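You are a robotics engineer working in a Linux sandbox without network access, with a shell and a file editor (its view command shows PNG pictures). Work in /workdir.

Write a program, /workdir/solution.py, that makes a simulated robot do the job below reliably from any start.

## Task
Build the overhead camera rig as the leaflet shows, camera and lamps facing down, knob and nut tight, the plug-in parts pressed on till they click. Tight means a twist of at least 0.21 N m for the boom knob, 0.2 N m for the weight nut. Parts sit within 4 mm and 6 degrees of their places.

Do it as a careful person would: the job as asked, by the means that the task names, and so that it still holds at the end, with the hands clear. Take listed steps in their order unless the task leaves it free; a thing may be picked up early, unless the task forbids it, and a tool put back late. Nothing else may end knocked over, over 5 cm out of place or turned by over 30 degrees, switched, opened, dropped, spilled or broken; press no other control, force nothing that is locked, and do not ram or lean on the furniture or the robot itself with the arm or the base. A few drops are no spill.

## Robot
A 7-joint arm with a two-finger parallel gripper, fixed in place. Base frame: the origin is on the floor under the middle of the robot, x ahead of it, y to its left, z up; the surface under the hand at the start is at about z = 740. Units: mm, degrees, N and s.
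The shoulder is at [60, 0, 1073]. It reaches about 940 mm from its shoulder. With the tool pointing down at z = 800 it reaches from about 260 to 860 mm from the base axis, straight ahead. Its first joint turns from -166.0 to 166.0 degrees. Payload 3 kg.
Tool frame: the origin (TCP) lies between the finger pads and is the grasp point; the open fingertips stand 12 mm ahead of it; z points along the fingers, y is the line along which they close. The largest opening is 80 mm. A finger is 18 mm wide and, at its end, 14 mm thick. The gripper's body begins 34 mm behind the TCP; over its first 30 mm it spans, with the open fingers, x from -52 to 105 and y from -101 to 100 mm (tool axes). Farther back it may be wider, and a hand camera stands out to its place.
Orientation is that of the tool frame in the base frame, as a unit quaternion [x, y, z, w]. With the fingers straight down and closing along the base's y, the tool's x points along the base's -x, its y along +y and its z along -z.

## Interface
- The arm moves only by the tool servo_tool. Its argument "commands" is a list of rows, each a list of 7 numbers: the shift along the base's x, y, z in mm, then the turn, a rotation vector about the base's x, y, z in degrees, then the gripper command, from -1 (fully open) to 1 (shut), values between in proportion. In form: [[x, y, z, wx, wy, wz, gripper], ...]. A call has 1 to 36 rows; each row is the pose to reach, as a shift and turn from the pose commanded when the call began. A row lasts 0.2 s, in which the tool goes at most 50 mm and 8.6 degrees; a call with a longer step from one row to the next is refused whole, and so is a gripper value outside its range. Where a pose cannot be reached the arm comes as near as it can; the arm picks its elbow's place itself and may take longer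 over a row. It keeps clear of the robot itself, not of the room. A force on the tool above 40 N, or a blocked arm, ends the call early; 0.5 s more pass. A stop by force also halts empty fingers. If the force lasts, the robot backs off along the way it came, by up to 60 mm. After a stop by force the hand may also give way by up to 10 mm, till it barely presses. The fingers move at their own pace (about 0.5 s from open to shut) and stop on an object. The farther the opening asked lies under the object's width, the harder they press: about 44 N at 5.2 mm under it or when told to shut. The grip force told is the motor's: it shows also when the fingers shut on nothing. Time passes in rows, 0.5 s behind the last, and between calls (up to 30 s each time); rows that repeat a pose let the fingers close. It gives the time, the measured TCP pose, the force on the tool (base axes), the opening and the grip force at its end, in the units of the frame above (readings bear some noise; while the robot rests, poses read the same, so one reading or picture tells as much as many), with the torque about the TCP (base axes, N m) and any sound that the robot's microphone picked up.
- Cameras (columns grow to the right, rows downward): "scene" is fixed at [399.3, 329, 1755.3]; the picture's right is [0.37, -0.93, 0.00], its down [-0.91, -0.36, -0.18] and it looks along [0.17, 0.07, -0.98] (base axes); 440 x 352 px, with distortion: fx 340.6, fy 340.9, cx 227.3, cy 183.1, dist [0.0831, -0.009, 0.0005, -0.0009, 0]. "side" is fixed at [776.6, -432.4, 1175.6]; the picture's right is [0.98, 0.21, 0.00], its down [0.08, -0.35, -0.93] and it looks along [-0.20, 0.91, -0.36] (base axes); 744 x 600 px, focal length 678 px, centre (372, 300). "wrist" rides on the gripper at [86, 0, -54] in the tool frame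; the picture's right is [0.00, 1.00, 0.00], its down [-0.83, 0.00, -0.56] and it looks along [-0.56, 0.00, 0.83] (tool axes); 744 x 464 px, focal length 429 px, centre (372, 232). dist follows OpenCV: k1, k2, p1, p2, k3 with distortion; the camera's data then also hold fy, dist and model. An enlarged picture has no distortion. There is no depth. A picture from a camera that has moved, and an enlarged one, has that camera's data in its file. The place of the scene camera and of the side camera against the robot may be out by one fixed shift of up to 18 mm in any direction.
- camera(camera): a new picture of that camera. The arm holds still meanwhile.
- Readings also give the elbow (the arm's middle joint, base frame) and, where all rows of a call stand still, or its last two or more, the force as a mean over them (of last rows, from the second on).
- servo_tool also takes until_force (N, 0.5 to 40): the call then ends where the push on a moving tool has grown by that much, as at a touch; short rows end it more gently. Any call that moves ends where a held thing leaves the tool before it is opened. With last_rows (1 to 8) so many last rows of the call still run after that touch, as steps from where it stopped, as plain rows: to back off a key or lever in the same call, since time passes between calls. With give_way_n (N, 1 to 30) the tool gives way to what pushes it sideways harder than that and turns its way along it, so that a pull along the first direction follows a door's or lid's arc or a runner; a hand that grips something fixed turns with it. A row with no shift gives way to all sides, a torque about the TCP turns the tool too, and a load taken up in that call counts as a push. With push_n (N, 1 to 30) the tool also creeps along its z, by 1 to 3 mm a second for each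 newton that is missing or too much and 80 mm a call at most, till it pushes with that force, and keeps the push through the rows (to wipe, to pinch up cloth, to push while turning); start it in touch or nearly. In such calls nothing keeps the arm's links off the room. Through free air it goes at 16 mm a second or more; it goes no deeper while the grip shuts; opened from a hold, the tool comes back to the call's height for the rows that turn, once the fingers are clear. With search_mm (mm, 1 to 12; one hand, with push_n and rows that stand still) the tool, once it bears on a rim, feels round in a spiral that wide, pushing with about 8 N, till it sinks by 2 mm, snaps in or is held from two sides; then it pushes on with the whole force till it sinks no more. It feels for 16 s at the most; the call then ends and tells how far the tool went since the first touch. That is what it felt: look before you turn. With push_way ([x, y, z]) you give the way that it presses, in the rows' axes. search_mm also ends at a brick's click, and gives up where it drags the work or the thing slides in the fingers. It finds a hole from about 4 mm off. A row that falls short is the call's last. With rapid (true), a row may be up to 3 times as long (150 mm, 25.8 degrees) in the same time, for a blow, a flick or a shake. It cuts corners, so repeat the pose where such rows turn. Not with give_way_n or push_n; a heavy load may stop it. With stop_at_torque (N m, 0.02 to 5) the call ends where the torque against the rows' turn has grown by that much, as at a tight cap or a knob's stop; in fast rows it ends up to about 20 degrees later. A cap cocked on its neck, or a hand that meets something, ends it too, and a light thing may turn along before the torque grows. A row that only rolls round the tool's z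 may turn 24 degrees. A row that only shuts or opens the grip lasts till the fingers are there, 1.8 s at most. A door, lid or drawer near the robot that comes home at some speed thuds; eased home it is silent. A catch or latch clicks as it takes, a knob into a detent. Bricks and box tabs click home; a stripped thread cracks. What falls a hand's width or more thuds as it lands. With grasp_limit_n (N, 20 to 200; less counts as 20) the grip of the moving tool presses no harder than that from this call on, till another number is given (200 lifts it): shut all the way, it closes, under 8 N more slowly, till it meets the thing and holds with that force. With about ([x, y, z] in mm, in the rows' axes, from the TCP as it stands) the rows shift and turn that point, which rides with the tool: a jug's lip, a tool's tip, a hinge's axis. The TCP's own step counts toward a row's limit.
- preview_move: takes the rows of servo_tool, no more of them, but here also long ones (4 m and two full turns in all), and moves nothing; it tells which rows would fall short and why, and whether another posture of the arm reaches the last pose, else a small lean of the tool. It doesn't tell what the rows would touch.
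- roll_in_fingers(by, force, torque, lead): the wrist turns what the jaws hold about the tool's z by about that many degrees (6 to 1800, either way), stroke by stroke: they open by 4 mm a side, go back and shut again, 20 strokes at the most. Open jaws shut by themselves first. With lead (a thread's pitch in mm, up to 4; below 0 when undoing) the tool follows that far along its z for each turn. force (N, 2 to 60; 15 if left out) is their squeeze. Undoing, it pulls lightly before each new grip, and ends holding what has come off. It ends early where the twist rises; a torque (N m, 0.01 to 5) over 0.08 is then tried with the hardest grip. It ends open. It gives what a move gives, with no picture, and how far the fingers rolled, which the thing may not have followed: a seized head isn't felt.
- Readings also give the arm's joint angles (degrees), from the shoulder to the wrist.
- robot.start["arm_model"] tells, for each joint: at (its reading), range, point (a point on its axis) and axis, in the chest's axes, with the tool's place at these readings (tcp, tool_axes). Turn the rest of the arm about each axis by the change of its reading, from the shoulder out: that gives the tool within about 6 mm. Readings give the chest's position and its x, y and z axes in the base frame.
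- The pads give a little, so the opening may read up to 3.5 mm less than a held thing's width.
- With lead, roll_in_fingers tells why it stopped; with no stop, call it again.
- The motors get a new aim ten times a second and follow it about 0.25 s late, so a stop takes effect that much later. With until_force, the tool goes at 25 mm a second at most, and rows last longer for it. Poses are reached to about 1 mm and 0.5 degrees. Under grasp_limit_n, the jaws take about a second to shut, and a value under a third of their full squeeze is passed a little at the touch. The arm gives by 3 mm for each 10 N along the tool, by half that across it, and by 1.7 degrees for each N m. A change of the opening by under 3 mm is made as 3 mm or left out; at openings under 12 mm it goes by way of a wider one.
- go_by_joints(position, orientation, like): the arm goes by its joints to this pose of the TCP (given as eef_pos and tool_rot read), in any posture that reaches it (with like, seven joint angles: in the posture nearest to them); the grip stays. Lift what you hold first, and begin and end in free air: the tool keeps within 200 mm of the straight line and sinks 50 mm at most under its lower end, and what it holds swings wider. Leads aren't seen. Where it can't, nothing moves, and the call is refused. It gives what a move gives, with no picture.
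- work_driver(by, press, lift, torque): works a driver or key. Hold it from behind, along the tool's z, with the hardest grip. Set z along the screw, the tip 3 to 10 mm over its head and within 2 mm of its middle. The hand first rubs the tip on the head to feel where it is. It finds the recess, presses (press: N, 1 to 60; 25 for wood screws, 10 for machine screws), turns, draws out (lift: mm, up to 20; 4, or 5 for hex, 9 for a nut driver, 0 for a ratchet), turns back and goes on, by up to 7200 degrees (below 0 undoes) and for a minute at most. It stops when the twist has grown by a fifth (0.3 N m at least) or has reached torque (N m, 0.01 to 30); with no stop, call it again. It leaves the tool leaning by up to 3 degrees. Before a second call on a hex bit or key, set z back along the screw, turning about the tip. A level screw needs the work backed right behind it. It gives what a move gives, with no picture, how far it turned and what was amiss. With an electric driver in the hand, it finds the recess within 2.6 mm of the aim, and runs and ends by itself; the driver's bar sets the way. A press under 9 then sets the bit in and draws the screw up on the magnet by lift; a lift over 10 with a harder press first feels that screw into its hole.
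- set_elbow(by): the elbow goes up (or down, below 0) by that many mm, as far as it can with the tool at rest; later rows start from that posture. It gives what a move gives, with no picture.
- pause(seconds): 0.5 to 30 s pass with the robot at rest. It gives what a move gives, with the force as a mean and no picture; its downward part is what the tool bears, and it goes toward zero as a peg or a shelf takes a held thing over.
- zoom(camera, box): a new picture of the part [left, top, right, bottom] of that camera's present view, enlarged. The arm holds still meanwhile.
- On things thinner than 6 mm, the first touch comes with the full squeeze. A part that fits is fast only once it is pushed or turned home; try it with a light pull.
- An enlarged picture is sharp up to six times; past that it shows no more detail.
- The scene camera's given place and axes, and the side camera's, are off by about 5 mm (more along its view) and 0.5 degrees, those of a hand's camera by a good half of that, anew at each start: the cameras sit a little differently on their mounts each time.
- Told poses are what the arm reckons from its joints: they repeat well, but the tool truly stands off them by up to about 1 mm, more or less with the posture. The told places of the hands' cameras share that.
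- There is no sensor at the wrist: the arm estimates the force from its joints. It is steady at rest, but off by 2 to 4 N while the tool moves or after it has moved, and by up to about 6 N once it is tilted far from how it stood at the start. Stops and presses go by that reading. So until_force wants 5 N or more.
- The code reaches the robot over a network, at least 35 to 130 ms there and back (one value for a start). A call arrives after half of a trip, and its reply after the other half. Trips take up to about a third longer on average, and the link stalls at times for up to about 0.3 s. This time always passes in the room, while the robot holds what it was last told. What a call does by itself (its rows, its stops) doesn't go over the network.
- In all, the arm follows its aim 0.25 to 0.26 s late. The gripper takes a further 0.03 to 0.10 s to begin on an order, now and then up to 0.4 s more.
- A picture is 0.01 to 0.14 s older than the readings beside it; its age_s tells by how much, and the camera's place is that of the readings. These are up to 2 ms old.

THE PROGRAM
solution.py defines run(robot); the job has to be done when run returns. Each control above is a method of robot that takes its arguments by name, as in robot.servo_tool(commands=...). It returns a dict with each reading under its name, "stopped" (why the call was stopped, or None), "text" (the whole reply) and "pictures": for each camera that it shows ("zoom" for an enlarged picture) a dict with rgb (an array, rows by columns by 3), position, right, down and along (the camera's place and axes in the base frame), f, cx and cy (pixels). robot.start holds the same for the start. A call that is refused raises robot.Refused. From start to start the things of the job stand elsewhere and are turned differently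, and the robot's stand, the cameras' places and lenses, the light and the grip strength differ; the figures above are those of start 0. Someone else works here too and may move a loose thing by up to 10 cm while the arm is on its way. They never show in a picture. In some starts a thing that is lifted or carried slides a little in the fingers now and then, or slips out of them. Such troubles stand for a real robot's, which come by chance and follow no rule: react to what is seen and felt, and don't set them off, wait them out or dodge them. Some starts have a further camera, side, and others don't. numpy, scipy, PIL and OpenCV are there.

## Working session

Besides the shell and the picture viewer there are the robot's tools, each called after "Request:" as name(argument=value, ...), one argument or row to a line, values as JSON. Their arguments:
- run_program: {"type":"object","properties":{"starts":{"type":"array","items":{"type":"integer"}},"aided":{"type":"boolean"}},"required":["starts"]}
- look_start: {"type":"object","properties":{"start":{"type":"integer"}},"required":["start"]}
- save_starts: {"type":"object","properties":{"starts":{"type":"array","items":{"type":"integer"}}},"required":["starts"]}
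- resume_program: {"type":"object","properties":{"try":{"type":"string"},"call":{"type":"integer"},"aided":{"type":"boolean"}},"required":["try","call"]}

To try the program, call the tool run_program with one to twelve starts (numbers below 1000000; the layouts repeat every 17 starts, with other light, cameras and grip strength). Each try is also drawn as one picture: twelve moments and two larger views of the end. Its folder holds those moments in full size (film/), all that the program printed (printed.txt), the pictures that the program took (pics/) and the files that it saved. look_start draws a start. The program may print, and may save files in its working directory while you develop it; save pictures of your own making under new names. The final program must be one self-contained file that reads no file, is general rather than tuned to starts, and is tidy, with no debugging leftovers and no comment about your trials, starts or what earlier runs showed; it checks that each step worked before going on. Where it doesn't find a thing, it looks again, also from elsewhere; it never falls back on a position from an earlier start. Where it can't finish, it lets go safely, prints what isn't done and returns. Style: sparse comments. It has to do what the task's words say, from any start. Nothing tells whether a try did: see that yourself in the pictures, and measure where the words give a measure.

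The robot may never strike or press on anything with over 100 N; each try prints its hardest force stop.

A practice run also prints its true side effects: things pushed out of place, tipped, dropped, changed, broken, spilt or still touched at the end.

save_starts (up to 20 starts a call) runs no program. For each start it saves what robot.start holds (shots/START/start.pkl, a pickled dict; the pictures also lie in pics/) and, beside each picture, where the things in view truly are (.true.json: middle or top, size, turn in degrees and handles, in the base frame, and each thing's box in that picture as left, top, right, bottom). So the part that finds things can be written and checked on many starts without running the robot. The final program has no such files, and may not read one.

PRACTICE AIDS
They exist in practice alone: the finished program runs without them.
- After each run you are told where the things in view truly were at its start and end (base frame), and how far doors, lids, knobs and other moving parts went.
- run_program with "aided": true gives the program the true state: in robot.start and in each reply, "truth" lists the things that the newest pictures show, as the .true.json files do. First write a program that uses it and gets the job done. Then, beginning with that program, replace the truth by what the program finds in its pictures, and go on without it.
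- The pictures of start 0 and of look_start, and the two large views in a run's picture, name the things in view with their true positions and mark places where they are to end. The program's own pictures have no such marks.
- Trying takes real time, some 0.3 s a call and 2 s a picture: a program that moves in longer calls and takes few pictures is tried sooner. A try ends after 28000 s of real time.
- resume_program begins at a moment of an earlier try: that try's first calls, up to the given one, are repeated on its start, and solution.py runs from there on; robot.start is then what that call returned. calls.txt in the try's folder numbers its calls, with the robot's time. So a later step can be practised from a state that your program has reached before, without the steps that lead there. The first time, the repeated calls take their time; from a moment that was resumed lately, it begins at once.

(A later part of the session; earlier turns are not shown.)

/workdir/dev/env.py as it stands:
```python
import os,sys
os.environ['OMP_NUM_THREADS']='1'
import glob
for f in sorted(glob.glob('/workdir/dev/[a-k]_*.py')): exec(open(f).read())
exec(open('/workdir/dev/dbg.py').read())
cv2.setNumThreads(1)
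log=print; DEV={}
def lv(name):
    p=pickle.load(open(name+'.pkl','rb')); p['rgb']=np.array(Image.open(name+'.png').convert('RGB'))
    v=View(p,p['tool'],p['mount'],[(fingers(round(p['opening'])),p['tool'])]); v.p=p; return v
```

View /workdir/runs/039_start150/film.png

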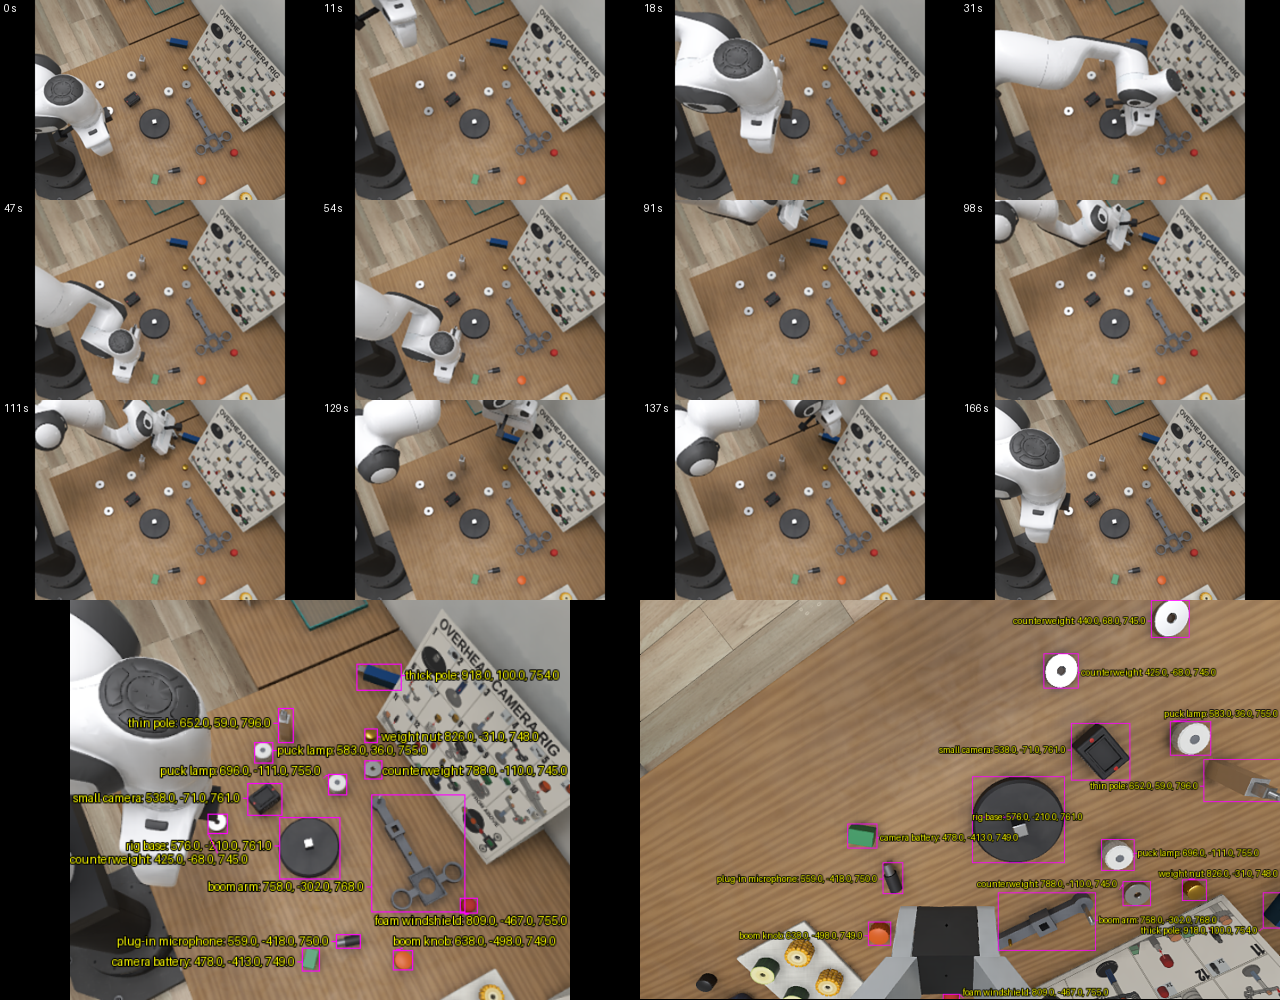

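```bash
cd /workdir && wc -l dev/*.py && cat dev/i_plan.py
```

```text
   208 dev/a_geom.py
   147 dev/b_view.py
   105 dev/c_parts.py
    18 dev/crop.py
    75 dev/d_kin.py
    34 dev/dbg.py
    46 dev/dims.py
    97 dev/dry.py
    16 dev/e1.py
    38 dev/e10.py
    30 dev/e2.py
    20 dev/e3.py
    18 dev/e4.py
    39 dev/e5.py
    38 dev/e5h.py
     6 dev/e6.py
    19 dev/e7.py
    26 dev/e8.py
    19 dev/e9.py
    71 dev/e_room.py
    10 dev/env.py
   114 dev/f_arm.py
   147 dev/g_find.py
   126 dev/h_map.py
   342 dev/i_plan.py
    28 dev/ins.py
   324 dev/j_eyes.py
    44 dev/k182.py
   608 dev/k_job.py
    40 dev/knob.py
    32 dev/lay.py
    13 dev/lint.py
    17 dev/mkworlds.py
    26 dev/resume.py
    26 dev/show.py
    20 dev/stats.py
     4 dev/sub.py
    15 dev/t1.py
    12 dev/t10.py
    30 dev/t11.py
    19 dev/t12.py
    19 dev/t2.py
    75 dev/t3.py
    19 dev/t4.py
    20 dev/t5.py
    11 dev/t6.py
    18 dev/t7.py
    16 dev/t8.py
    16 dev/t9.py
    27 dev/t_ik.py
    19 dev/top.py
    24 dev/why.py
    35 dev/x0.py
    68 dev/x1.py
    19 dev/x_drop.py
    13 dev/x_foam.py
    25 dev/x_rep.py
    17 dev/x_torque.py
    29 dev/y_collect.py
    26 dev/z_dev.py
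  3563 total


RANDOM = np.random.default_rng(0)


def grid(spans, step, most):
    lines = [np.linspace(lo, hi, min(most, int((hi - lo) / step) // 2 * 2 + 1)) for lo, hi in spans]
    return np.array(list(itertools.product(*lines)))


@functools.cache
def holds(kind):
    """The tool's poses in a part's frame that grip it, with their widths, costs and a number for each bearing."""
    found = []
    for rank, (axis, width, *spans) in enumerate(kind.grips):
        plane, y = np.delete(np.eye(3), axis, axis=0), np.eye(3)[axis]
        origin = y * kind.shape.middle
        face = grid(spans, 1, 31) @ plane + origin
        tcps = grid([(lo - 10.5, hi + 10.5) for lo, hi in spans], 1.4, 25) @ plane + origin
        for angle, flip in itertools.product(np.radians(np.arange(0, 360, 15)), (1, -1)):
            z = np.array([np.cos(angle), np.sin(angle)]) @ plane
            R = np.c_[np.cross(flip * y, z), flip * y, z]
            u, w = ((face @ way) - (tcps @ way)[:, None] for way in (R[:, 0], z))
            touch = (np.abs(u) < 8.5) & (w > -8.5) & (w < 11.5)
            share = touch / (touch.sum(axis=1, keepdims=True) + 1e-9)
            mean_u, mean_w = (share * u).sum(axis=1), (share * w).sum(axis=1)
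            length = np.sqrt(12 * np.abs((share * (u ** 2 + w ** 2)).sum(axis=1) - mean_u ** 2 - mean_w ** 2))
            own = kind.shape.cloud[::3] @ R - (tcps @ R)[:, None]
            fouls = np.any((own[..., 2] < -31) & (np.abs(own[..., 0]) < 25), axis=1)
            cost = 30 / (length + 0.1) + np.abs(mean_u) / 3 + np.abs(mean_w) / 8 + 1.5 * (rank > 0)
            cost += np.linalg.norm(tcps[:, :2], axis=1) / (1 if kind.soft else 12) + 3 * (R[2] @ unit(EYE) > 0.9)
            bearing = len(found) and found[-1][3] + 1
            found += [(pose(tcps[i], R), width, cost[i], bearing) for i in np.flatnonzero((length > 5.5) & ~fouls)]
    return [np.array(column) for column in zip(*found)]


def lean_cost(degrees):
    return degrees / 25 + (degrees / 45) ** 3


@dataclasses.dataclass
class Stance:
    """How the hand stands at a part: back leads the open hand away, lift the loaded one."""

    T: np.ndarray
    load: Load
    opening: float
    back: np.ndarray
    lift: float
    q: np.ndarray
    cost: float

    @property
    def tool(self):
        return self.T @ self.load.hold


class Stand:
    """The poses that a part may have at one end of a move, among other things; a seat has a lead.

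    whim adds chance to the costs, so that a move that failed is planned otherwise the next time.
    """

    def __init__(self, chain, bench, kind, poses, others, lead=None, whim=0):
        self.chain, self.bench, self.kind, self.lead, self.whim = chain, bench, kind, lead, whim
        self.poses = np.array([T @ S for T in poses for S in kind.alike()])
        self.room = bench.room(others)

    def rough_costs(self):
        """For each pose and hold the cost of the hand's lean; infinite where the hand is too low."""
        H, widths = holds(self.kind)[:2]
        floors, index = np.unique(self.poses[:, 2].round(3), axis=0, return_inverse=True)
        costs = []
        for floor in floors - (0, 0, 0, self.bench.height):
            planes = floor @ H
            leaning = lean(-planes[:, :3])
            ok = (leaning < 78) & (planes[:, 3] > 13)
            ok[ok] = hand(int(widths.max()) + 8).above(planes[ok]) > -0.05
            costs.append(np.where(ok, lean_cost(leaning), np.inf))
        costs = np.array(costs, np.float32)[index.ravel()]
        if self.lead:
            costs[:, np.linalg.norm(H[:, :2, 3], axis=1) > 110] = np.inf
            costs[:, Hull(finger_boxes(40), self.kind.skirt).above(H[:, 2]) < -0.05] = np.inf
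            if self.kind.joint == "screw":
                costs[:, (H[:, 2, 2] > -0.99) | (np.linalg.norm(H[:, :2, 3], axis=1) > 0.1)] = np.inf
        return costs

    def stance(self, T, load):
        """The stance for one pose and hold, or None."""
        tool = T @ load.hold
        free = ((q, s) for q, s in self.chain.postures(tool) if self.room.spare_round(self.chain.forward(q)[1]) > 2)
        q, strain = next(free, (None, None))
        if q is None:
            return None
        if self.lead and self.kind.joint == "screw":
            if min(self.room.spare(hand(int(load.width) + 8), tool @ S) for S in self.kind.alike(30)) < -2:
                return None
        own = apply(inv(load.hold), self.kind.shape.cloud)

        def spare(shift, opening, held=None):
            moved = shifted(tool, shift)
            there, strain = self.chain.posture(moved, q, 5)
            if strain > 14 or np.abs(there - q).max() > 40:
                return -1
            return self.room.spare_for(moved, self.chain.forward(there)[1], opening, held)

        def leaves(shift, opening):
            return spare(shift, opening) >= 0 and hand(opening).spare(own - shift @ tool[:3, :3]) > -0.5

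        lift = (self.lead or 12) + 8
        if spare(lift * Z, load.width, load) < 0:
            if self.lead or min(spare(lift * Z, load.width), spare(50 * Z, load.width, load)) < 0:
                return None
            lift = 50
        for clear in (4,) if self.lead else (7, 4):
            opening = int(min(load.width + 2 * clear, 80))
            room = spare(0 * Z, opening)
            for back in (-tool[:3, 2], Z) if room > -0.05 else ():
                if all(leaves(far * back, opening) for far in (60, 30, 12, 0)):
                    cost = strain / 2 + lean_cost(lean(-tool[:3, 2])) + 2 * max(1 - room / 6, 0)
                    return Stance(T, load, opening, 60 * back, lift, q, cost + (clear < 7 and not self.lead))
        return None

    def best(self, load):
        """The cheapest stance for a hold, or None."""
        tools, hull = self.poses @ load.hold, hand(int(min(load.width + 8, 80)))
        easy = np.full(len(tools), np.inf)
        for i, tool in enumerate(tools):
            low = hull.above(tool[2] - (0, 0, 0, self.bench.height)) < -0.05
            if tool[2, 2] < -0.15 and not low and self.room.spare(hull, tool) > -0.05:
                easy[i] = self.chain.posture(tool)[1] / 2 + lean_cost(lean(-tool[:3, 2]))
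        chance, best, best_cost = self.whim * RANDOM.random(len(tools)), None, np.inf
        for i in np.argsort(easy + chance):
            if easy[i] + chance[i] >= best_cost - 0.3:
                break
            stance = self.stance(self.poses[i], load)
            if stance and stance.cost + chance[i] < best_cost:
                best, best_cost = stance, stance.cost + chance[i]
        return best


def transfer(*stands, patience=12):
    """The cheapest stances, one at each stand, that share a hold; None if there are none."""
    kind = stands[0].kind
    H, widths, costs, bearings = holds(kind)
    costs = costs + stands[0].whim * RANDOM.random(bearings.max() + 1)[bearings]
    least = costs + sum(stand.rough_costs().min(axis=0) for stand in stands)
    tried, best, best_cost = {}, None, np.inf
    for i in np.argsort(least):
        if least[i] >= best_cost - 0.5 or (best and patience < 2):
            break
        alike = tried.setdefault(bearings[i], [])
        if len(alike) > 2 or any(np.linalg.norm(H[i, :3, 3] - p) < 4 for p in alike):
            continue
        alike.append(H[i, :3, 3])
        patience -= bool(best)
        stances = []
        for stand in stands:
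            stances.append(stand.best(Load(kind, H[i], widths[i])))
            if not stances[-1]:
                break
        else:
            cost = costs[i] + sum(stance.cost for stance in stances)
            if cost < best_cost:
                best, best_cost = stances, cost
    return best


def roomy_sites(bench, shoulder, things):
    """Poses for the rig's base, the best first: well on the table and out of the arm's way to the things."""
    P, inland = bench.spots()
    P = P[(inland(P) > 90) & (np.abs(np.linalg.norm((P - shoulder)[:, :2], axis=1) - 550) < 150)]
    cloud = np.vstack([apply(T, shape.corners) for shape, T in things])[:, :2]
    lanes = cKDTree(np.vstack([cloud + far * unit(shoulder[:2] - cloud) for far in range(0, 250, 40)]))
    P = P[cKDTree(cloud).query(P[:, :2])[0] > 100]
    yaws = np.radians(np.arange(0, 360, 15))
    outline = np.array([[0, 0, 0], [-90, 0, 0], [70, 0, 0], [145, 70, 0], [145, -70, 0]])
    F = P[:, None, None] + outline @ spins(Z, yaws).transpose(0, 2, 1)
    reach = np.abs(np.linalg.norm((F - shoulder)[..., :2], axis=-1) - 550).max(axis=2)
    mark = lanes.query(F[..., :2])[0].clip(0, 150).mean(axis=2) + inland(F).min(axis=2).clip(0, 160)
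    mark = mark - (reach - 140).clip(0) - 0.1 * np.linalg.norm(P[:, :2] - cloud.mean(axis=0), axis=1)[:, None]
    sites = []
    while len(sites) < 5 and mark.max(initial=-np.inf) > -np.inf:
        i, k = np.unravel_index(mark.argmax(), mark.shape)
        sites.append(pose(P[i], spins(Z, yaws[k])))
        mark[np.ix_(np.linalg.norm(P - P[i], axis=1) < 100, np.cos(yaws - yaws[k]) > 0)] = -np.inf
    return sites


def parking_spots(bench, shoulder, things, kind, near):
    """A few free places on the table that are easy to reach."""
    P, inland = bench.spots()
    cloud = np.vstack([apply(T, shape.cloud) for shape, T in things])
    radius = min(kind.shape.radius, 60)
    room = cKDTree(cloud[:, :2]).query(P[:, :2])[0] - radius
    high = cKDTree(np.vstack([cloud[cloud[:, 2] > bench.height + 70, :2], shoulder[:2]])).query(P[:, :2])[0]
    reach = np.abs(np.linalg.norm((P - shoulder)[:, :2], axis=1) - 540)
    mark = room.clip(0, 90) + high.clip(0, 200) / 2 + inland(P).clip(0, 150) / 2 - (reach - 60).clip(0)
    mark -= 0.1 * np.linalg.norm(P - near, axis=1)
    mark[(room < 20) | (inland(P) < radius + 30)] = -np.inf
    spots = []
    while len(spots) < 4 and mark.max(initial=-np.inf) > -np.inf:
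        spots.append(P[mark.argmax()])
        mark[np.linalg.norm(P - spots[-1], axis=1) < 90] = -np.inf
    return spots


def waypoints(chain, ends, trail):
    """Sets of postures that may lie on a way between two others, the plainest first."""
    near = list(trail)
    for q in ends:
        T = chain.forward(q)[0]
        inward = unit((chain.shoulder - T[:3, 3]) * (1, 1, 0))
        high, aside = max(chain.shoulder[2] + 90 - T[2, 3], 20) * Z, np.cross(inward, Z)
        ways = [50 * Z, 120 * Z, high, -70 * T[:3, 2], -160 * T[:3, 2], 70 * inward + 50 * Z, 120 * inward + high,
                60 * aside + 50 * Z, -60 * aside + 50 * Z]
        home = pose(chain.shoulder + 100 * Z - 430 * inward, np.c_[inward, aside, -Z])
        options = [chain.posture(shifted(T, way), q, 8) for way in ways] + [chain.posture(home)]
        near += [there for there, strain in options if strain < 14]
    yield near
    for _ in range(3):
        about = [q + RANDOM.normal(0, 5, 7) * RANDOM.uniform(0.3, 3) - (0, 5, 0, 0, 0, 0, 0) for q in ends * 25]
        high = ends[0] + RANDOM.random((20, 7)) * (ends[1] - ends[0])
        high[:, 1] -= RANDOM.uniform(10, 45, 20)
        near = near + [q for q in (*about, *high) if chain.strain(q) < 14]
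        yield near


def find_way(chain, room, ends, opening, load, trail):
    """Postures between which the arm can swing to a goal, each with the speed that the room there allows."""
    tools, speeds = [chain.forward(q)[0] for q in ends], {}
    given = np.array([min(12, room.spare_for(*chain.forward(q), opening, load)) - 1 for q in ends])

    def speed(a, b, length):
        n, pace = int(length + np.abs(a - b).max()) // 12 + 2, 1.0
        for s in (1, 0, *RANDOM.permutation(np.arange(1, n)) / n):
            T, balls = chain.forward(a + s * (b - a))
            far = np.array([sum(gap(T, end)) for end in tools])
            spare = room.spare_for(T, balls, opening, load)
            near_self = np.linalg.norm((T[:3, 3] - chain.shoulder)[:2]) < 250
            if near_self or T[2, 2] > -0.1 or spare < min(8, *(given + 0.08 * (far - 250).clip(0))):
                return 0
            pace = pace if spare > min(11, *(given + 0.15 * far)) else 0.3
        return pace

    usable = functools.cache(lambda *q: speed(np.array(q), np.array(q), 0))
    for points in waypoints(chain, ends, trail):
        nodes = np.array(ends + [q for q in points if usable(*q)])
        spots = np.array([chain.forward(q)[0][:3, 3] for q in nodes])
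        lengths = np.linalg.norm(spots - spots[:, None], axis=2) + np.abs(nodes - nodes[:, None]).max(axis=2)
        while len(speeds) < 1500:
            costs = lengths + 90
            for leg, pace in speeds.items():
                costs[leg] = costs[leg] / pace ** 2 if pace else np.inf
            far, before = dijkstra(costs, indices=1, return_predecessors=True)
            if far[0] == np.inf:
                break
            way = [0]
            while way[-1] != 1:
                way.append(before[way[-1]])
            legs = list(zip(way, way[1:]))
            new = [leg for leg in legs if leg not in speeds]
            if not new:
                return [(nodes[leg[1]], speeds[leg]) for leg in legs]
            for a, b in {new[0], new[-1]}:
                speeds[a, b] = speeds[b, a] = speed(nodes[a], nodes[b], lengths[a, b])
    return []


# The boom's long end droops on its pole till the knob clamps it.
DROOP = nudged(np.eye(4), np.r_[0, 0, 0, 2.3 * Y], 11.5 * X)


class Part:
    """A place in the rig, and the pose of the thing that is meant for it (None while unknown)."""

    def __init__(self, kind, parent=None, at=(0, 0, 0), lead=0):
        self.kind, self.parent, self.at, self.lead = kind, parent, at, lead
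        self.T, self.last, self.clamp, self.fast = None, None, None, kind.joint == "loose"
        self.built = self.perched = self.stuck = self.missing = self.blocked = False

    def lose(self, near):
        self.T, self.last = None, near.copy()
        self.built = self.perched = self.stuck = False

    @property
    def item(self):
        droops = self.built and self.clamp and not self.clamp.fast
        return self.kind.shape, self.T @ DROOP if droops else self.T

    @property
    def seat(self):
        return self.parent.T @ pose(self.at)


def parts_list():
    """The parts in the leaflet's order; the lead is how far each slides into its seat."""
    base = Part(BASE)
    thick = Part(THICK, base, (0, 0, 20), 21)
    thin = Part(THIN, thick, (0, 0, 85), 19)
    boom = Part(BOOM, thin, (0, 0, 79.8), 32)
    boom.clamp = Part(KNOB, thin, (0, 0, 99.6), 13)
    camera = Part(CAMERA, boom, (135, 0, -8.1), 23)
    microphone = Part(MICROPHONE, boom, (62, 0, 13.6), 11)
    return [
        base, thick, thin, boom, boom.clamp,
        *(Part(WEIGHT, boom, (-70, 0, 13.6 + 10 * k), 42 - 10 * k) for k in range(3)),
        Part(NUT, boom, (-70, 0, 43.6), 12), camera, Part(BATTERY, camera, (0, 0, 38), 5),
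        *(Part(LAMP, boom, (135, side * 62, -2.2), 14) for side in (1, -1)),
        microphone, Part(WINDSHIELD, microphone, (0, 0, 30), 18)]


def assembled(parts, site):
    """The parts' poses in the finished rig."""
    poses = {parts[0]: site}
    for part in parts[1:]:
        poses[part] = poses[part.parent] @ pose(part.at)
    return poses


def effort(chain, bench, parts, site, limit):
    """How much work it is to build at a site, up to a limit, and the parts that would be out of reach there."""
    now, blocked, total = {part: part.T for part in parts}, [], 0
    for part, seat in assembled(parts, site).items():
        T, now[part] = now[part], None
        if part.parent and total < limit:
            others = [(p.kind.shape, U) for p, U in now.items() if U is not None]
            source = [] if T is None else [Stand(chain, bench, part.kind, [T], others)]
            target = Stand(chain, bench, part.kind, [seat], others, part.lead)
            stances = transfer(*source, target, patience=1)
            if stances:
                total += sum(stance.cost for stance in stances) / 8
            elif not transfer(target, patience=1):
                total += 100
            elif transfer(*source, patience=1):
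                total += 3
            else:
                present = [p.item for p in parts if p.T is not None and p is not part]
                total += 3 if transfer(Stand(chain, bench, part.kind, [T], present), patience=1) else 10
                blocked.append(part)
        now[part] = seat
    return total, blocked
```

```bash
cd /workdir && sed -n 1,330p dev/k_job.py
```

```text
PITCH, TWIST, THREAD, SQUASH = 1.25, 0.38, 7.5, 12


class Handler(Scout):
    """Picks parts up and puts them down."""

    def __init__(self, robot):
        super().__init__(robot)
        self.site, self.carried, self.way_out, self.whim = None, None, Z, 0

    def future(self):
        """The parts that are yet to come on the rig, at their places."""
        poses = assembled(self.parts, self.base.T if self.base.built else self.site)
        return [(part.kind.shape, T) for part, T in poses.items() if not part.built]

    def stand(self, part, poses, lead=None, more=()):
        return Stand(self.chain, self.bench, part.kind, poses, [*self.things(part), *more], lead, self.whim)

    def creep(self, tool, step=4.0):
        """A slow straight move that gives up at a touch."""
        for _ in range(3):
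            self.arm.line(tool, step, until_force=7)
            if not self.arm.stopped:
                return self.arm.reach(tool, step)
        if gap(self.arm.tool, tool)[0] > 1.5:
            raise Trouble("the hand met something")

    def take(self, part, stance):
        """Grip and lift a part; False if things turn out to lie otherwise than planned for."""
        arm, planned, known = self.arm, part.T, len(self.things())
        self.way_out = Z
        self.travel(shifted(stance.tool, stance.back), stance.q)
        arm.open(stance.opening)
        views = [self.look()]
        self.examine(part, views)
        self.refresh(views, part)
        far, angle = gap(*(T @ pose(part.kind.shape.middle) for T in (planned, part.T)))
        if far > 4 or angle > 6 or len(self.things()) < known:
            return False
        self.way_out = unit(stance.back)
        self.creep(shifted(part.T @ inv(planned) @ stance.tool, stance.back * 0.5))
        self.examine(part, views + [self.look()])
        self.creep(part.T @ inv(planned) @ stance.tool)
        arm.open(stance.load.width - SQUASH if part.kind.soft else 0)
        log("grip", part.kind.name, stance.load.width, arm.opening, arm.squeeze, arm.force)  # DEV
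        if arm.squeeze < 2 or abs(arm.opening + 0.5 - stance.load.width) > 4 + SQUASH * part.kind.soft:
            arm.open(stance.opening)
            raise Trouble(f"the fingers missed the {part.kind.name}")
        arm.load, self.carried, perched = dataclasses.replace(stance.load, width=arm.opening), part, part.perched
        part.lose(arm.tool[:3, 3])
        self.gauge([self.look()])
        if perched:
            arm.line(shifted(arm.tool, part.lead * Z), 3, until_force=12)
            if arm.stopped:
                part.perched = part.stuck = True
                self.let_go(part, stance)
                raise Trouble(f"the {part.kind.name} is stuck")
        self.way_out = Z
        arm.line(shifted(arm.tool, stance.lift * Z), 8)
        return True

    def press(self, goal, force, idle, slant=0 * Z):
        """Go down till the hand bears with a force or there is a click; gives the height left above the goal."""
        arm, touch = self.arm, np.inf
        for _ in range(30):
            felt, left = arm.force - idle, arm.tool[2, 3] - goal[2, 3]
            if "snap" in arm.sounds or felt[2] > force or left < -4:
                break
            if felt[2] < 4 and 1.5 < left < touch - 3:
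                arm.line(shifted(arm.tool, -(left + 0.5) * Z), 1.2, until_force=6)
                touch = arm.tool[2, 3] - goal[2, 3]
            else:
                side = (felt - felt[2] * slant)[:2]
                arm.shift((*(side - side.clip(-3, 3)) * 0.12, -np.clip((force - felt[2]) / 3, 0.8, 2)))
        log("press", force, arm.force - idle, arm.tool[:3, 3] - goal[:3, 3], arm.sounds)  # DEV
        return arm.tool[2, 3] - goal[2, 3]

    def ease(self, idle):
        """Give way till the hand barely bears on anything."""
        for _ in range(4):
            felt = self.arm.force - idle
            if np.linalg.norm(felt) > 5:
                self.arm.shift(felt * (0.12, 0.12, 0.35))

    def let_go(self, part, stance):
        arm = self.arm
        part.T, self.way_out = arm.tool @ inv(arm.load.hold), unit(stance.back)
        arm.open(stance.opening)
        arm.line(shifted(arm.tool, stance.back), 10)

    def set_down(self, part, stance):
        """Put the held part on the table."""
        arm = self.arm
        self.travel(shifted(stance.T @ arm.load.hold, (stance.lift + 10) * Z), stance.q)
        self.gauge([self.look()])
        goal = stance.T @ arm.load.hold
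        arm.reach(shifted(goal, 12 * Z), 6)
        idle, arm.sounds = arm.force, ""
        if self.press(goal, 5 + 20 * (part is self.base), idle) > 8:
            raise Trouble(f"the {part.kind.name} does not get down on the table")
        self.let_go(part, stance)
        part.T, part.blocked = stance.T, False
        self.bench.claim(*part.item)
        if part.T[2, 2] > 0.99 or part.kind.as_laid_out(part.T):
            self.examine(part, [self.look()])
        else:
            part.lose(apply(part.T, part.kind.shape.middle))

    def parking(self, part, rest, spot):
        """The stand for a part at a free spot; a lying one points across the arm, which can then lean along it."""
        heading = np.arctan2(rest[1, 2], rest[0, 2])
        if abs(rest[2, 2]) < 0.99:
            yaws = np.radians(self.bearing(spot) + np.array([90, -90, 60, -60, 120, -120])) - heading
        else:
            yaws = np.radians(np.arange(0, 360 / part.kind.symmetry, 30) if part.kind.symmetry else [0])
        poses = [placed(shifted(rest, self.bench.height * Z), (*spot[:2], yaw)) for yaw in yaws]
        inland = self.bench.spots()[1]
        near = cKDTree(np.vstack([apply(T, shape.cloud)[:, :2] for shape, T in self.things(part)]))
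        clouds = (apply(T, part.kind.shape.cloud) for T in poses)
        poses = [T for T, P in zip(poses, clouds) if inland(P).min() > 15 and near.query(P[:, :2])[0].min() > 12]
        return poses and self.stand(part, poses, more=[] if part.kind in (BASE, BOOM) else self.future())

    def parkings(self, part, rests, near):
        """Stands for a part at free spots, the best first."""
        spots = parking_spots(self.bench, self.chain.shoulder, self.things(part) + self.future(), part.kind, near)
        return filter(None, (self.parking(part, rest, spot) for rest, spot in itertools.product(rests, spots)))

    def plan_aside(self, part, patience=1):
        """Stances that set a part down where it is easier to take, more upright if that can be done."""
        source, kind, rests = self.stand(part, [part.T]), part.kind, []
        for rest in sorted(kind.rests, key=lambda r: -r[2, 2]):
            gain = rest[2, 2] - part.T[2, 2]
            rests += [rest] if gain > -0.5 else []
            rests += kind.teeters(rest) if gain > 0.5 and not kind.as_laid_out(part.T) else []
        stands = self.parkings(part, rests, part.T[:3, 3]) if transfer(source, patience=1) else ()
        return next(filter(None, (transfer(source, stand, patience=patience) for stand in stands)), None)

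    def move(self, part, stances):
        """Carry out a planned move over the table; False if there is no plan."""
        if stances:  # DEV
            log("aside", part.kind.name, stances[1].T[:3, 3], round(stances[1].T[2, 2]), [round(float(s.cost), 1) for s in stances])  # DEV
        if stances and self.take(part, stances[0]):
            self.set_down(part, stances[1])
        return bool(stances)

    def unload(self):
        """Put the held part down at a free spot, in one of its ways of resting if that can be done."""
        arm, part = self.arm, self.carried
        for stand in () if arm.load.astray else self.parkings(part, part.kind.rests, arm.tool[:3, 3]):
            if stance := stand.best(arm.load):
                return self.set_down(part, stance)
        for spot in parking_spots(self.bench, self.chain.shoulder, self.things(), part.kind, arm.tool[:3, 3]):
            with contextlib.suppress(NoWay):
                R = turn(Z, self.bearing(spot) - self.bearing(arm.tool[:3, 3])) @ arm.tool[:3, :3]
                self.travel(pose(spot + (2 * part.kind.shape.radius + 60) * Z, R))
                return self.lay_down()
        raise Trouble(f"there is no place to put the {part.kind.name} down")

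    def lay_down(self):
        """Lower the held part till it bears on something, and leave it there."""
        arm = self.arm
        arm.line(shifted(arm.tool, (self.bench.height - arm.tool[2, 3]) * Z), 3, until_force=6)
        arm.open(arm.opening + 14)
        self.carried.lose(arm.tool[:3, 3])
        arm.line(shifted(arm.tool, -80 * arm.tool[:3, 2]), 10)

    @contextlib.contextmanager
    def supposing(self, poses):
        """Plan as if parts had other poses, or none."""
        real = {part: part.T for part in poses}
        for part, T in poses.items():
            part.T = T
        yield
        for part, T in real.items():
            part.T = T

    def stroke(self, group, push):
        """Where the shut fingertips start to push things along, with the posture there; None if there's no room."""
        foot, way = group[0], unit(push)
        own, side = apply(foot.T, foot.kind.shape.cloud[::2]), np.cross(Z, way)
        before, after, span = self.room(), self.bench.room(self.things(*group)), np.ptp(own @ side)
        leans = itertools.product((0, 15, -15, 23, -23, 35, -35, 45, -45), (0, 20, -20, 40, -40))
        leans = sorted(leans, key=lambda pair: np.hypot(*pair))[:-8]
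        offsets = (0, 0.22 * span, -0.22 * span) if span > 80 and not foot.built else (0,)
        for offset, (tilt, roll), flip in itertools.product(offsets, leans, (1, -1)):
            R = turn(side, tilt) @ turn(way, roll) @ np.c_[flip * way, -flip * side, -Z]
            tool = pose(apply(foot.T, foot.kind.core) + offset * side - 12 * R[:, 2], R)
            tool[2, 3] += own[:, 2].min() + 2 - hand(0).above(tool[2])
            if self.chain.posture(tool)[1] > 30:
                continue
            while hand(0).spare(apply(inv(tool), own)) < 3:
                tool = shifted(tool, -3 * way)
            q, back = self.chain.posture(tool)[0], -60 * R[:, 2]
            stops = [(before, s * back) for s in (0, 0.5, 1)] + [(after, s * push) for s in (0.3, 0.6, 1.1)]
            if q is not None and fingers(0).depth(apply(inv(shifted(tool, 15 * way)), own)).max() > 4:
                if all(self.fits(room, shifted(tool, d), q) for room, d in (*stops, (after, push + back))):
                    return tool, q
        return None

    def fits(self, room, tool, q):
        there, strain = self.chain.posture(tool, q, 5)
        return strain < 12 and np.abs(there - q).max() < 45 and room.spare_for(*self.chain.forward(there), 0) > 0

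    def slides(self, group, push):
        """Whether things can slide over the table without meeting others."""
        inland, others = self.bench.spots()[1], self.things(*group) + self.bench.boards
        cloud = np.vstack([apply(part.T, part.kind.shape.cloud[::2]) for part in group])
        path = np.vstack([cloud + s * push for s in np.arange(1, 0, -10 / np.linalg.norm(push))])
        for shape, T in others:
            P = apply(inv(T), path)
            if shape.depth(P[np.linalg.norm(P - shape.middle, axis=1) < shape.radius]).max(initial=0) > 2:
                return False
        foot = cloud[cloud[:, 2] < cloud[:, 2].min() + 25]
        return inland(foot + push / 2).min() > 0 and inland(foot + push).min() > 15

    def pushes(self, part=None):
        """Shifts over the table; for a part those that take it inwards or away from high things, the best first."""
        pushes = np.vstack([far * Rod.spokes(spread(12, 1) + RANDOM.random()) for far in (45, 90, 140)])
        if not part:
            return pushes
        high = np.vstack([apply(T, shape.cloud) for shape, T in self.bench.boards + self.rig(part)])
        P = (apply(part.T, part.kind.shape.corners) + np.vstack([0 * Z, pushes])[:, None])[..., :2]
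        reach = np.abs(np.linalg.norm(P.mean(axis=1) - self.chain.shoulder[:2], axis=1) - 550)
        freedom = cKDTree(high[:, :2]).query(P)[0].mean(axis=1).clip(0, 150) - (reach - 150).clip(0)
        gain = (freedom[1:] - freedom[0]) / (np.linalg.norm(pushes, axis=1) + 60)
        return pushes[np.argsort(-gain)[:np.sum(gain > 0.15)]]

    def plan_shove(self, group, pushes, plan=lambda: True):
        """The first push that can be made and after which there is a plan, with its stroke; or None."""
        for push in pushes if group else ():
            stroke = self.slides(group, push) and self.stroke(group, push)
            with self.supposing({part: shifted(part.T, push) for part in group}):
                if stroke and plan():
                    return push, *stroke
        return None

    def shove(self, group, *planning):
        """Push a part, or the parts of the rig, over the table; False if no push helps."""
        arm, planned = self.arm, self.plan_shove(group, *planning)
        if not planned:
            return False
        foot, (push, tool, q) = group[0], planned
        log("shove", foot.kind.name, push, round(lean(-tool[:3, 2])), tool[:3, 3])  # DEV
        arm.open(0)
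        self.way_out = -tool[:3, 2]
        self.travel(shifted(tool, 60 * self.way_out), q)
        self.creep(tool)
        arm.line(shifted(tool, push + 5 * unit(push)), 3, until_force=28 if foot is self.base else 12)
        done = (arm.tool - tool)[:3, 3] * (1, 1, 0) - 5 * unit(push)
        for part in group:
            part.T = shifted(part.T, done)
        arm.line(shifted(arm.tool, -8 * unit(push)), 4)
        arm.line(shifted(arm.tool, 60 * self.way_out), 10)
        if foot.built:
            self.confirm_rig(self.circle(apply(foot.T, 100 * Z), [(-60, -5), (60, -5)], (300, 370, 440)))
        else:
            foot.lose(apply(foot.T, foot.kind.core))
        return True

    def clear_round(self, part, plan):
        """Set aside a neighbour of a part so that a plan can be made; False if that doesn't help."""
        loose = [p for p in self.parts[1:] if p is not part and p.T is not None and not (p.built or p.perched)]
        loose = sorted(loose, key=lambda p: cKDTree(apply(p.T, p.kind.shape.corners)).query(part.T[:3, 3])[0])[:4]

        def helps(gone):
            with self.supposing(dict.fromkeys(gone)):
                return gone and plan()

        if not helps(loose):
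            return False
        for other in loose[::-1]:
            fewer = [p for p in loose if p is not other]
            loose = fewer if helps(fewer) else loose
        return any(self.move(p, self.plan_aside(p, 4)) or self.shove([p], self.pushes(p)) for p in loose)

    def make_room(self, part, plan):
        """Move a neighbour, the part itself or the rig, to get nearer to a plan; False if nothing helps."""
        alone, rig = [part] * (not part.perched), [p for p in self.parts if p.built or p.perched]
        pushes = self.pushes(part)
        return (self.clear_round(part, plan) or self.shove(alone, pushes)
                or self.clear_round(part, lambda: self.plan_shove(alone, pushes))
                or self.shove(rig, self.pushes(), plan))

    def loosen(self, part):
        """One move that makes a part easier to take; False if there is none."""
        return self.move(part, self.plan_aside(part, 4)) or self.make_room(part, lambda: self.plan_aside(part))


class Builder(Handler):
    """Puts the parts on in their order, checking each."""

    def fetch(self, part):
        """One move that brings a part nearer to its seat; gives the stance there once the part is in hand."""
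        twins = [p for p in self.parts if p.kind is part.kind and not p.built and p.T is not None]
        for twin in [part] if part.perched else sorted(twins, key=lambda p: gap(p.T, self.base.T)[0]):
            stances = transfer(self.stand(twin, [twin.T]), self.stand(twin, [part.seat], part.lead))
            if stances:
                part.T, twin.T = twin.T, part.T
                log("fetch", part.kind.name, [(round(s.cost, 1), round(lean(-s.tool[:3, 2]))) for s in stances], stances[0].load.hold[:3, 3])  # DEV
                return stances[1] if self.take(part, stances[0]) else None
        if not self.loosen(part):
            raise NoPlan(f"the hand can't get at the {part.kind.name}")
        return None

    def aim(self, part, stance):
        """Look at the held part and its seat from close by; gives the seat, turned as the stance has it."""
        arm, parent = self.arm, part.parent
        above = shifted(nearest_alike(part.kind, part.seat, stance.T) @ arm.load.hold, (part.lead + 6) * Z)
        tools = self.lookouts(self.look(), above, stance.q, apply(part.seat, part.lead * Z), parent)
        views = self.look_from(tools, stance.q)
        if not views:
            raise NoWay(f"there is no way to the seat of the {part.kind.name}")
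        self.gauge(views)
        self.confirm_rig(views)
        return nearest_alike(part.kind, self.seat_in(views, part), stance.T)

    def seat_in(self, views, part):
        """A part's seat, measured on the nearby edges of what bears it."""
        parent, within = part.parent, (apply(part.seat, part.lead / 2 * Z), 55)
        others = self.rig(parent, part) + ([(part.kind.shape, part.seat)] if part.T is not None else [])
        D, score = fit([parent.item], views, (1, 1, 0.6, 0.3, 0.3, 2), others, (1.2, 0.6, 0.3), within=within)
        log("aim", round(score, 2), (D @ part.seat - part.seat)[:3, 3], rotvec(D))  # DEV
        return D @ part.seat if score > AGREE else part.seat

    def slant(self, part):
        """The sideways share of a push on a part that keeps the rig from tipping."""
        lever = part.seat[:3, 3] - self.base.T[:3, 3]
        return 0.4 * lever * (1, 1, 0) / max(lever[2], 200)
```

```bash
cd /workdir && cat dev/d_kin.py dev/e_room.py dev/show.py dev/why.py; ls runs/039_start150 runs/039_start150/pics
```

```text
UPPER, FORE, PALM = np.array([[82.5, 0, 316], [-82.5, 0, 384], [-88, 0, 207]])
FORE_BALLS = np.array([[0, 75, 0, 58], [0, 85, -80, 45], [0, 45, -160, 55], [0, 0, -240, 65], [0, 0, -350, 90]])
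PALM_BALLS = np.array([[0, -25, 0, 60], [-45, -10, 0, 60], [-88, 0, 0, 58], [-88, 0, 60, 50]])
DOWN = np.diag([-1.0, 1.0, -1.0])


class Chain:
    """The arm's kinematics."""

    def __init__(self, start):
        model = start["arm_model"]
        self.shoulder = np.add(start["chest position"], model["point"][0])
        self.low, self.high = np.array(model["range"], float).T

    def forward(self, q):
        """The tool's pose, and balls (x, y, z, radius) that fill the forearm and the wrist."""
        r = [turn(axis, a) for axis, a in zip((Z, Y, Z, Y, Z, Y, Z), q)]
        upper = r[0] @ r[1] @ r[2]
        fore = upper @ r[3] @ r[4]
        palm = fore @ r[5]
        wrist = self.shoulder + upper @ (UPPER + r[3] @ FORE)
        balls = np.vstack([FORE_BALLS[:, :3] @ fore.T, PALM_BALLS[:, :3] @ palm.T]) + wrist
        return pose(wrist + palm @ PALM, palm @ r[6]), np.c_[balls, np.r_[FORE_BALLS[:, 3], PALM_BALLS[:, 3]]]

    def solutions(self, T):
        q7 = np.radians(np.arange(self.low[6] + 1, self.high[6], 2.5))
        palm = T[:3, :3] @ spins(Z, -q7)
        wrist = T[:3, 3] - self.shoulder - palm @ PALM
        a, b = np.linalg.norm(UPPER), np.linalg.norm(FORE)
        bend = (np.sum(wrist ** 2, axis=1) - a * a - b * b) / (2 * a * b)
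        ok = np.abs(bend) < 1
        q7, palm, wrist = q7[ok], palm[ok], wrist[ok]
        q4 = np.arccos(bend[ok]) + np.arccos(UPPER @ FORE / (a * b))
        s4, s6 = spins(Y, -q4) @ UPPER + FORE, np.einsum("nij,ni->nj", palm, wrist)
        rise = s4[:, 2] / np.hypot(s6[:, 0], s6[:, 2])
        out = []
        for sign in (-1, 1):
            q6 = sign * np.arccos(rise.clip(-1, 1)) - np.arctan2(s6[:, 0], s6[:, 2])
            s5 = np.einsum("nij,nj->ni", spins(Y, q6), s6)
            q5 = np.arctan2(s4[:, 1], s4[:, 0]) - np.arctan2(s5[:, 1], s5[:, 0])
            upper = palm @ spins(Y, -q6) @ spins(Z, -q5) @ spins(Y, -q4)
            for s in (-1, 1):
                q1 = np.arctan2(s * upper[:, 1, 2], s * upper[:, 0, 2])
                q3 = np.arctan2(s * upper[:, 2, 1], -s * upper[:, 2, 0])
                q = np.c_[q1, s * np.arccos(upper[:, 2, 2].clip(-1, 1)), q3, q4, q5, q6, q7]
                out.append(q[np.abs(rise) < 1])
        q = (np.degrees(np.vstack(out)) - self.low) % 360 + self.low
        return q[np.all(q < self.high, axis=1)]

    def strain(self, q):
        """How awkward postures are; above 10 they are too near a limit."""
        room = np.minimum(q - self.low, self.high - q)
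        room[..., 3] = np.minimum(1.6 * room[..., 3], q[..., 3] - 27)
        twisted = (q[..., 2] / 45) ** 2 + (q[..., 2] / 60) ** 4 + (q[..., 4] / 70) ** 2
        return np.sum((1 - room / 35).clip(0) ** 3, axis=-1) * 25 + twisted + ((-q[..., 1] - 35).clip(0) / 8) ** 2

    def posture(self, T, near=None, within=15):
        """The easiest joint angles for a pose, or those nearest to given ones, and their strain."""
        q = self.solutions(T)
        if not len(q):
            return None, np.inf
        strain = self.strain(q)
        best = np.argmin(strain if near is None else strain + np.sum((q - near) ** 2, axis=1) / within ** 2)
        return q[best], strain[best]

    def postures(self, T):
        """Workable postures for a pose, with the elbow in different places, the easiest first."""
        q = self.solutions(T)
        strain = self.strain(q) if len(q) else np.zeros(0)
        while len(q) and strain.min() < 11:
            best = q[strain.argmin()]
            yield best, strain.min()
            strain[np.abs(q[:, 6] - best[6]) < 14] = np.inf


EYE = np.array([86.0, 0, -54])
BODY = [
    [(-22, 22), (-102, 102), (-60, -34)], [(-31, 31), (-102, 102), (-100, -60)],
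    [(-52, -30), (-17, 17), (-93, -51)], [(70, 105), (-14, 14), (-77, -38)], [(30, 75), (-6, 6), (-100, -62)],
    [(-45, 45), (-100, 100), (-135, -100)], [(-45, 45), (-45, 45), (-160, -135)]]


class Hull:
    """Boxes (spans along x, y, z) that move together, each with the distance it has to keep."""

    def __init__(self, boxes, margins):
        self.lo, self.hi = np.array(boxes, np.float32).transpose(2, 0, 1)[..., None]
        self.margins = np.broadcast_to(np.float32(margins), len(boxes))
        self.corners = np.array([corner for box in boxes for corner in itertools.product(*box)], float)

    def spare(self, P, extra=0):
        """The least room beyond the margins, up to 15 mm, from points in the hull's own frame."""
        P = np.ascontiguousarray(P.T, np.float32)
        near = np.all((P > self.lo.min(axis=0) - 25) & (P < self.hi.max(axis=0) + 25), axis=0)
        out = np.maximum(np.maximum(self.lo - P[:, near], P[:, near] - self.hi), 0)
        room = (np.sqrt(np.sum(out * out, axis=1)) - self.margins[:, None]).min(axis=0)
        return float((room - np.broadcast_to(extra, len(near))[near]).min(initial=15))

    def above(self, plane):
        """The least room beyond the margins from planes in the hull's own frame."""
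        return (plane[..., :3] @ self.corners.T + plane[..., 3:] - np.repeat(self.margins, 8)).min(axis=-1)


def finger_boxes(opening, grow=0):
    return [[(-9.5 - grow, 9.5 + grow), sorted((s * opening / 2, s * (opening / 2 + thick + grow))), z]
            for s in (-1, 1) for thick, z in ((14, (-9, 12 + grow)), (26, (-34, -9)))]


@functools.cache
def hand(opening):
    return Hull(finger_boxes(opening) + BODY, [1.4] * 4 + [4, 4, 5, 6, 6, 8, 8])


@functools.cache
def fingers(opening):
    return Shape(*(Block(*box) for box in finger_boxes(opening, 1.2)), step=30)


@functools.cache
def hull_of(shape):
    return Hull([list(zip(s.lo, s.hi)) for s in shape.solids], 2.0)


class Room:
    """What the arm has to keep clear of: points with an extra margin each, and planes."""

    def __init__(self, things, fixtures, planes):
        clouds = [np.c_[apply(T, shape.cloud), np.zeros(len(shape.cloud))] for shape, T in things]
        points = np.vstack([*clouds, *fixtures, [0, 0, 0, 0]])
        self.tree, self.extra, self.planes = cKDTree(points[:, :3]), points[:, 3], np.array(planes)
        self.points = np.float32([*points.T[:3], np.ones(len(points))])

    def spare(self, hull, T):
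        return min(hull.spare((np.float32(inv(T)[:3]) @ self.points).T, self.extra), hull.above(self.planes @ T).min())

    def spare_round(self, balls):
        far = np.minimum(self.tree.query(balls[:, :3], distance_upper_bound=140)[0],
                         (balls[:, :3] @ self.planes[:, :3].T + self.planes[:, 3]).min(axis=1))
        return (far - balls[:, 3]).min() - 10

    def spare_for(self, tool, balls, opening, load=None):
        """The room left round the arm, the hand and what it holds."""
        room = min(self.spare_round(balls), self.spare(hand(round(opening)), tool))
        return min(room, self.spare(hull_of(load.kind.shape), tool @ inv(load.hold))) if load else room
exec(open('/workdir/dev/env.py').read())
KINDS={k.name:k for k in kinds().values()}
def rv(s,n):
    d=sorted(glob.glob(f'/workdir/runs/*_start{s}'))[-1] if '/' not in str(s) else s
    p=pickle.load(open(f'{d}/v{n:03d}.pkl','rb')); p['rgb']=np.array(Image.open(f'{d}/v{n:03d}.jpg').convert('RGB'))
    v=View(p,p['tool'],p['mount'],[(fingers(round(p['opening'])),p['tool'])]); v.p=p; v.dir=d
    v.parts=parts_list()
    for x,(T,b) in zip(v.parts,p['parts']): x.T,x.built=T,b
    v.load=p['load'] and (KINDS[p['load'][0]].shape,v.tool@inv(p['load'][1]))
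    return v
def bench_of(v):
    B=Bench(740,np.zeros(3)); B.__dict__.update(pickle.load(open(v.dir+'/bench.pkl','rb')))
    back=-np.array(B.walls[0][:3]); al=np.cross(back,Z); P=B.bulk[0][:,:3]; s=P@al; top=P[P[:,2].argmax()]; y0=B.walls[0][3]-125
    B.add_leaflet(pose(al*(s.max()+s.min())/2+back*y0+740*Z,np.c_[al,back,Z]),np.ptp(s),np.degrees(np.arctan2(top@back-y0,top[2]-740))); return B
chain=Chain(pickle.load(open('/workdir/shots/0/start.pkl','rb')))
if __name__=='__main__':
    ims=[]
    for a in sys.argv[3:]:
        s,ns=a.split(':')
        for n in ns.split(','):
            v=rv(s,int(n.strip('r'))); th=[x.item for x in v.parts if x.T is not None]; im=v.rgb.copy()
            if 'r' not in n:
                if v.load: im=draw(v,[v.load],col=(255,0,255),im=im); v.blinds.append(v.load)
                for t in th: im=draw(v,[t],[o for o in th if o is not t],im=im)
            cv2.putText(im,f'{s}:{n}',(4,22),0,0.8,(255,255,0),2); ims.append(im)
    tile(ims,int(sys.argv[1]),'/tmp/m.png',int(sys.argv[2]))
__name__='x'; exec(open('/workdir/dev/show.py').read())
import time
def job(s,n):
    v=rv(s,n); J=Builder.__new__(Builder); J.bench=bench_of(v); J.parts=v.parts; J.base=v.parts[0]; J.chain=chain; J.charted=True; J.site=J.base.T; J.whim=0
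    for p,f in zip(J.parts,v.p['flags']): p.perched,p.fast,p.tumbled=f
    class A: pass
    J.arm=A(); J.arm.q=v.p['q']; J.arm.tool=v.tool; J.arm.mount=v.mount; J.arm.opening=v.p['opening']; J.arm.load=None
    return J
def why(J,idx,n=6):
    p=J.parts[idx]; a=J.stand(p,[p.T])
    H,W,C,Bg=holds(p.kind); r=a.rough_costs(); least=C+r.min(axis=0); seen=set(); rows=[]
    for i in np.argsort(least):
        if least[i]==np.inf: break
        for j in range(len(a.poses)):
            if (Bg[i],j) in seen or r[j,i]==np.inf: continue
            seen.add((Bg[i],j)); T=a.poses[j]@H[i]; q,st=chain.posture(T)
            if st>60: continue
            balls=chain.forward(q)[1]; R=a.room; h=hand(int(W[i]+8))
            P=apply(inv(T),R.tree.data); out=np.maximum(h.lo[...,0]-P[:,None],P[:,None]-h.hi[...,0]).clip(0); D=np.linalg.norm(out,axis=2)-h.margins-R.extra[:,None]; pi,bi=np.unravel_index(D.argmin(),D.shape)
            ball=(R.tree.query(balls[:,:3])[0]-balls[:,3]-10)
            rows.append((min(D.min(),ball.min(),11-st),f"lean{lean(-T[:3,2]):.0f} w{W[i]} z{T[2,3]-740:.0f} strain{st:.0f} q{q.round()} hand{D.min():.0f}(box{bi} at {R.tree.data[pi].round()}) ball{ball.min():.0f}#{ball.argmin()} st={a.stance(a.poses[j],Load(p.kind,H[i],W[i])) is not None}"))
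    print(p.kind.name,p.T[:3,3].round(),'r',np.linalg.norm((p.T[:3,3]-chain.shoulder)[:2]).round(),len(H),len(rows))
    for r in sorted(rows,reverse=True)[:n]: print('  ',r[1])
np.set_printoptions(precision=1,suppress=True,linewidth=200)
runs/039_start150:
bench.pkl
calls.txt
film
film.png
log.txt
pics
printed.txt
solution.py
v001.jpg
v001.pkl
v002.jpg
v002.pkl
v003.jpg
v003.pkl
v004.jpg
v004.pkl
v005.jpg
v005.pkl
v006.jpg
v006.pkl
v007.jpg
v007.pkl
v008.jpg
v008.pkl
v009.jpg
v009.pkl
v010.jpg
v010.pkl
v011.jpg
v011.pkl
v012.jpg
v012.pkl
v013.jpg
v013.pkl
v014.jpg
v014.pkl
v015.jpg
v015.pkl
v016.jpg
v016.pkl
v017.jpg
v017.pkl
v018.jpg
v018.pkl

runs/039_start150/pics:
000_scene.json
000_scene.png
000_side.json
000_side.png
000_wrist.json
000_wrist.png
006_wrist.json
006_wrist.png
010_wrist.json
010_wrist.png
012_wrist.json
012_wrist.png
014_wrist.json
014_wrist.png
018_wrist.json
018_wrist.png
021_wrist.json
021_wrist.png
025_wrist.json
025_wrist.png
027_wrist.json
027_wrist.png
030_wrist.json
030_wrist.png
046_wrist.json
046_wrist.png
052_wrist.json
052_wrist.png
063_wrist.json
063_wrist.png
068_wrist.json
068_wrist.png
071_wrist.json
071_wrist.png
073_wrist.json
073_wrist.png
076_wrist.json
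076_wrist.png
078_wrist.json
078_wrist.png
084_wrist.json
084_wrist.png
```

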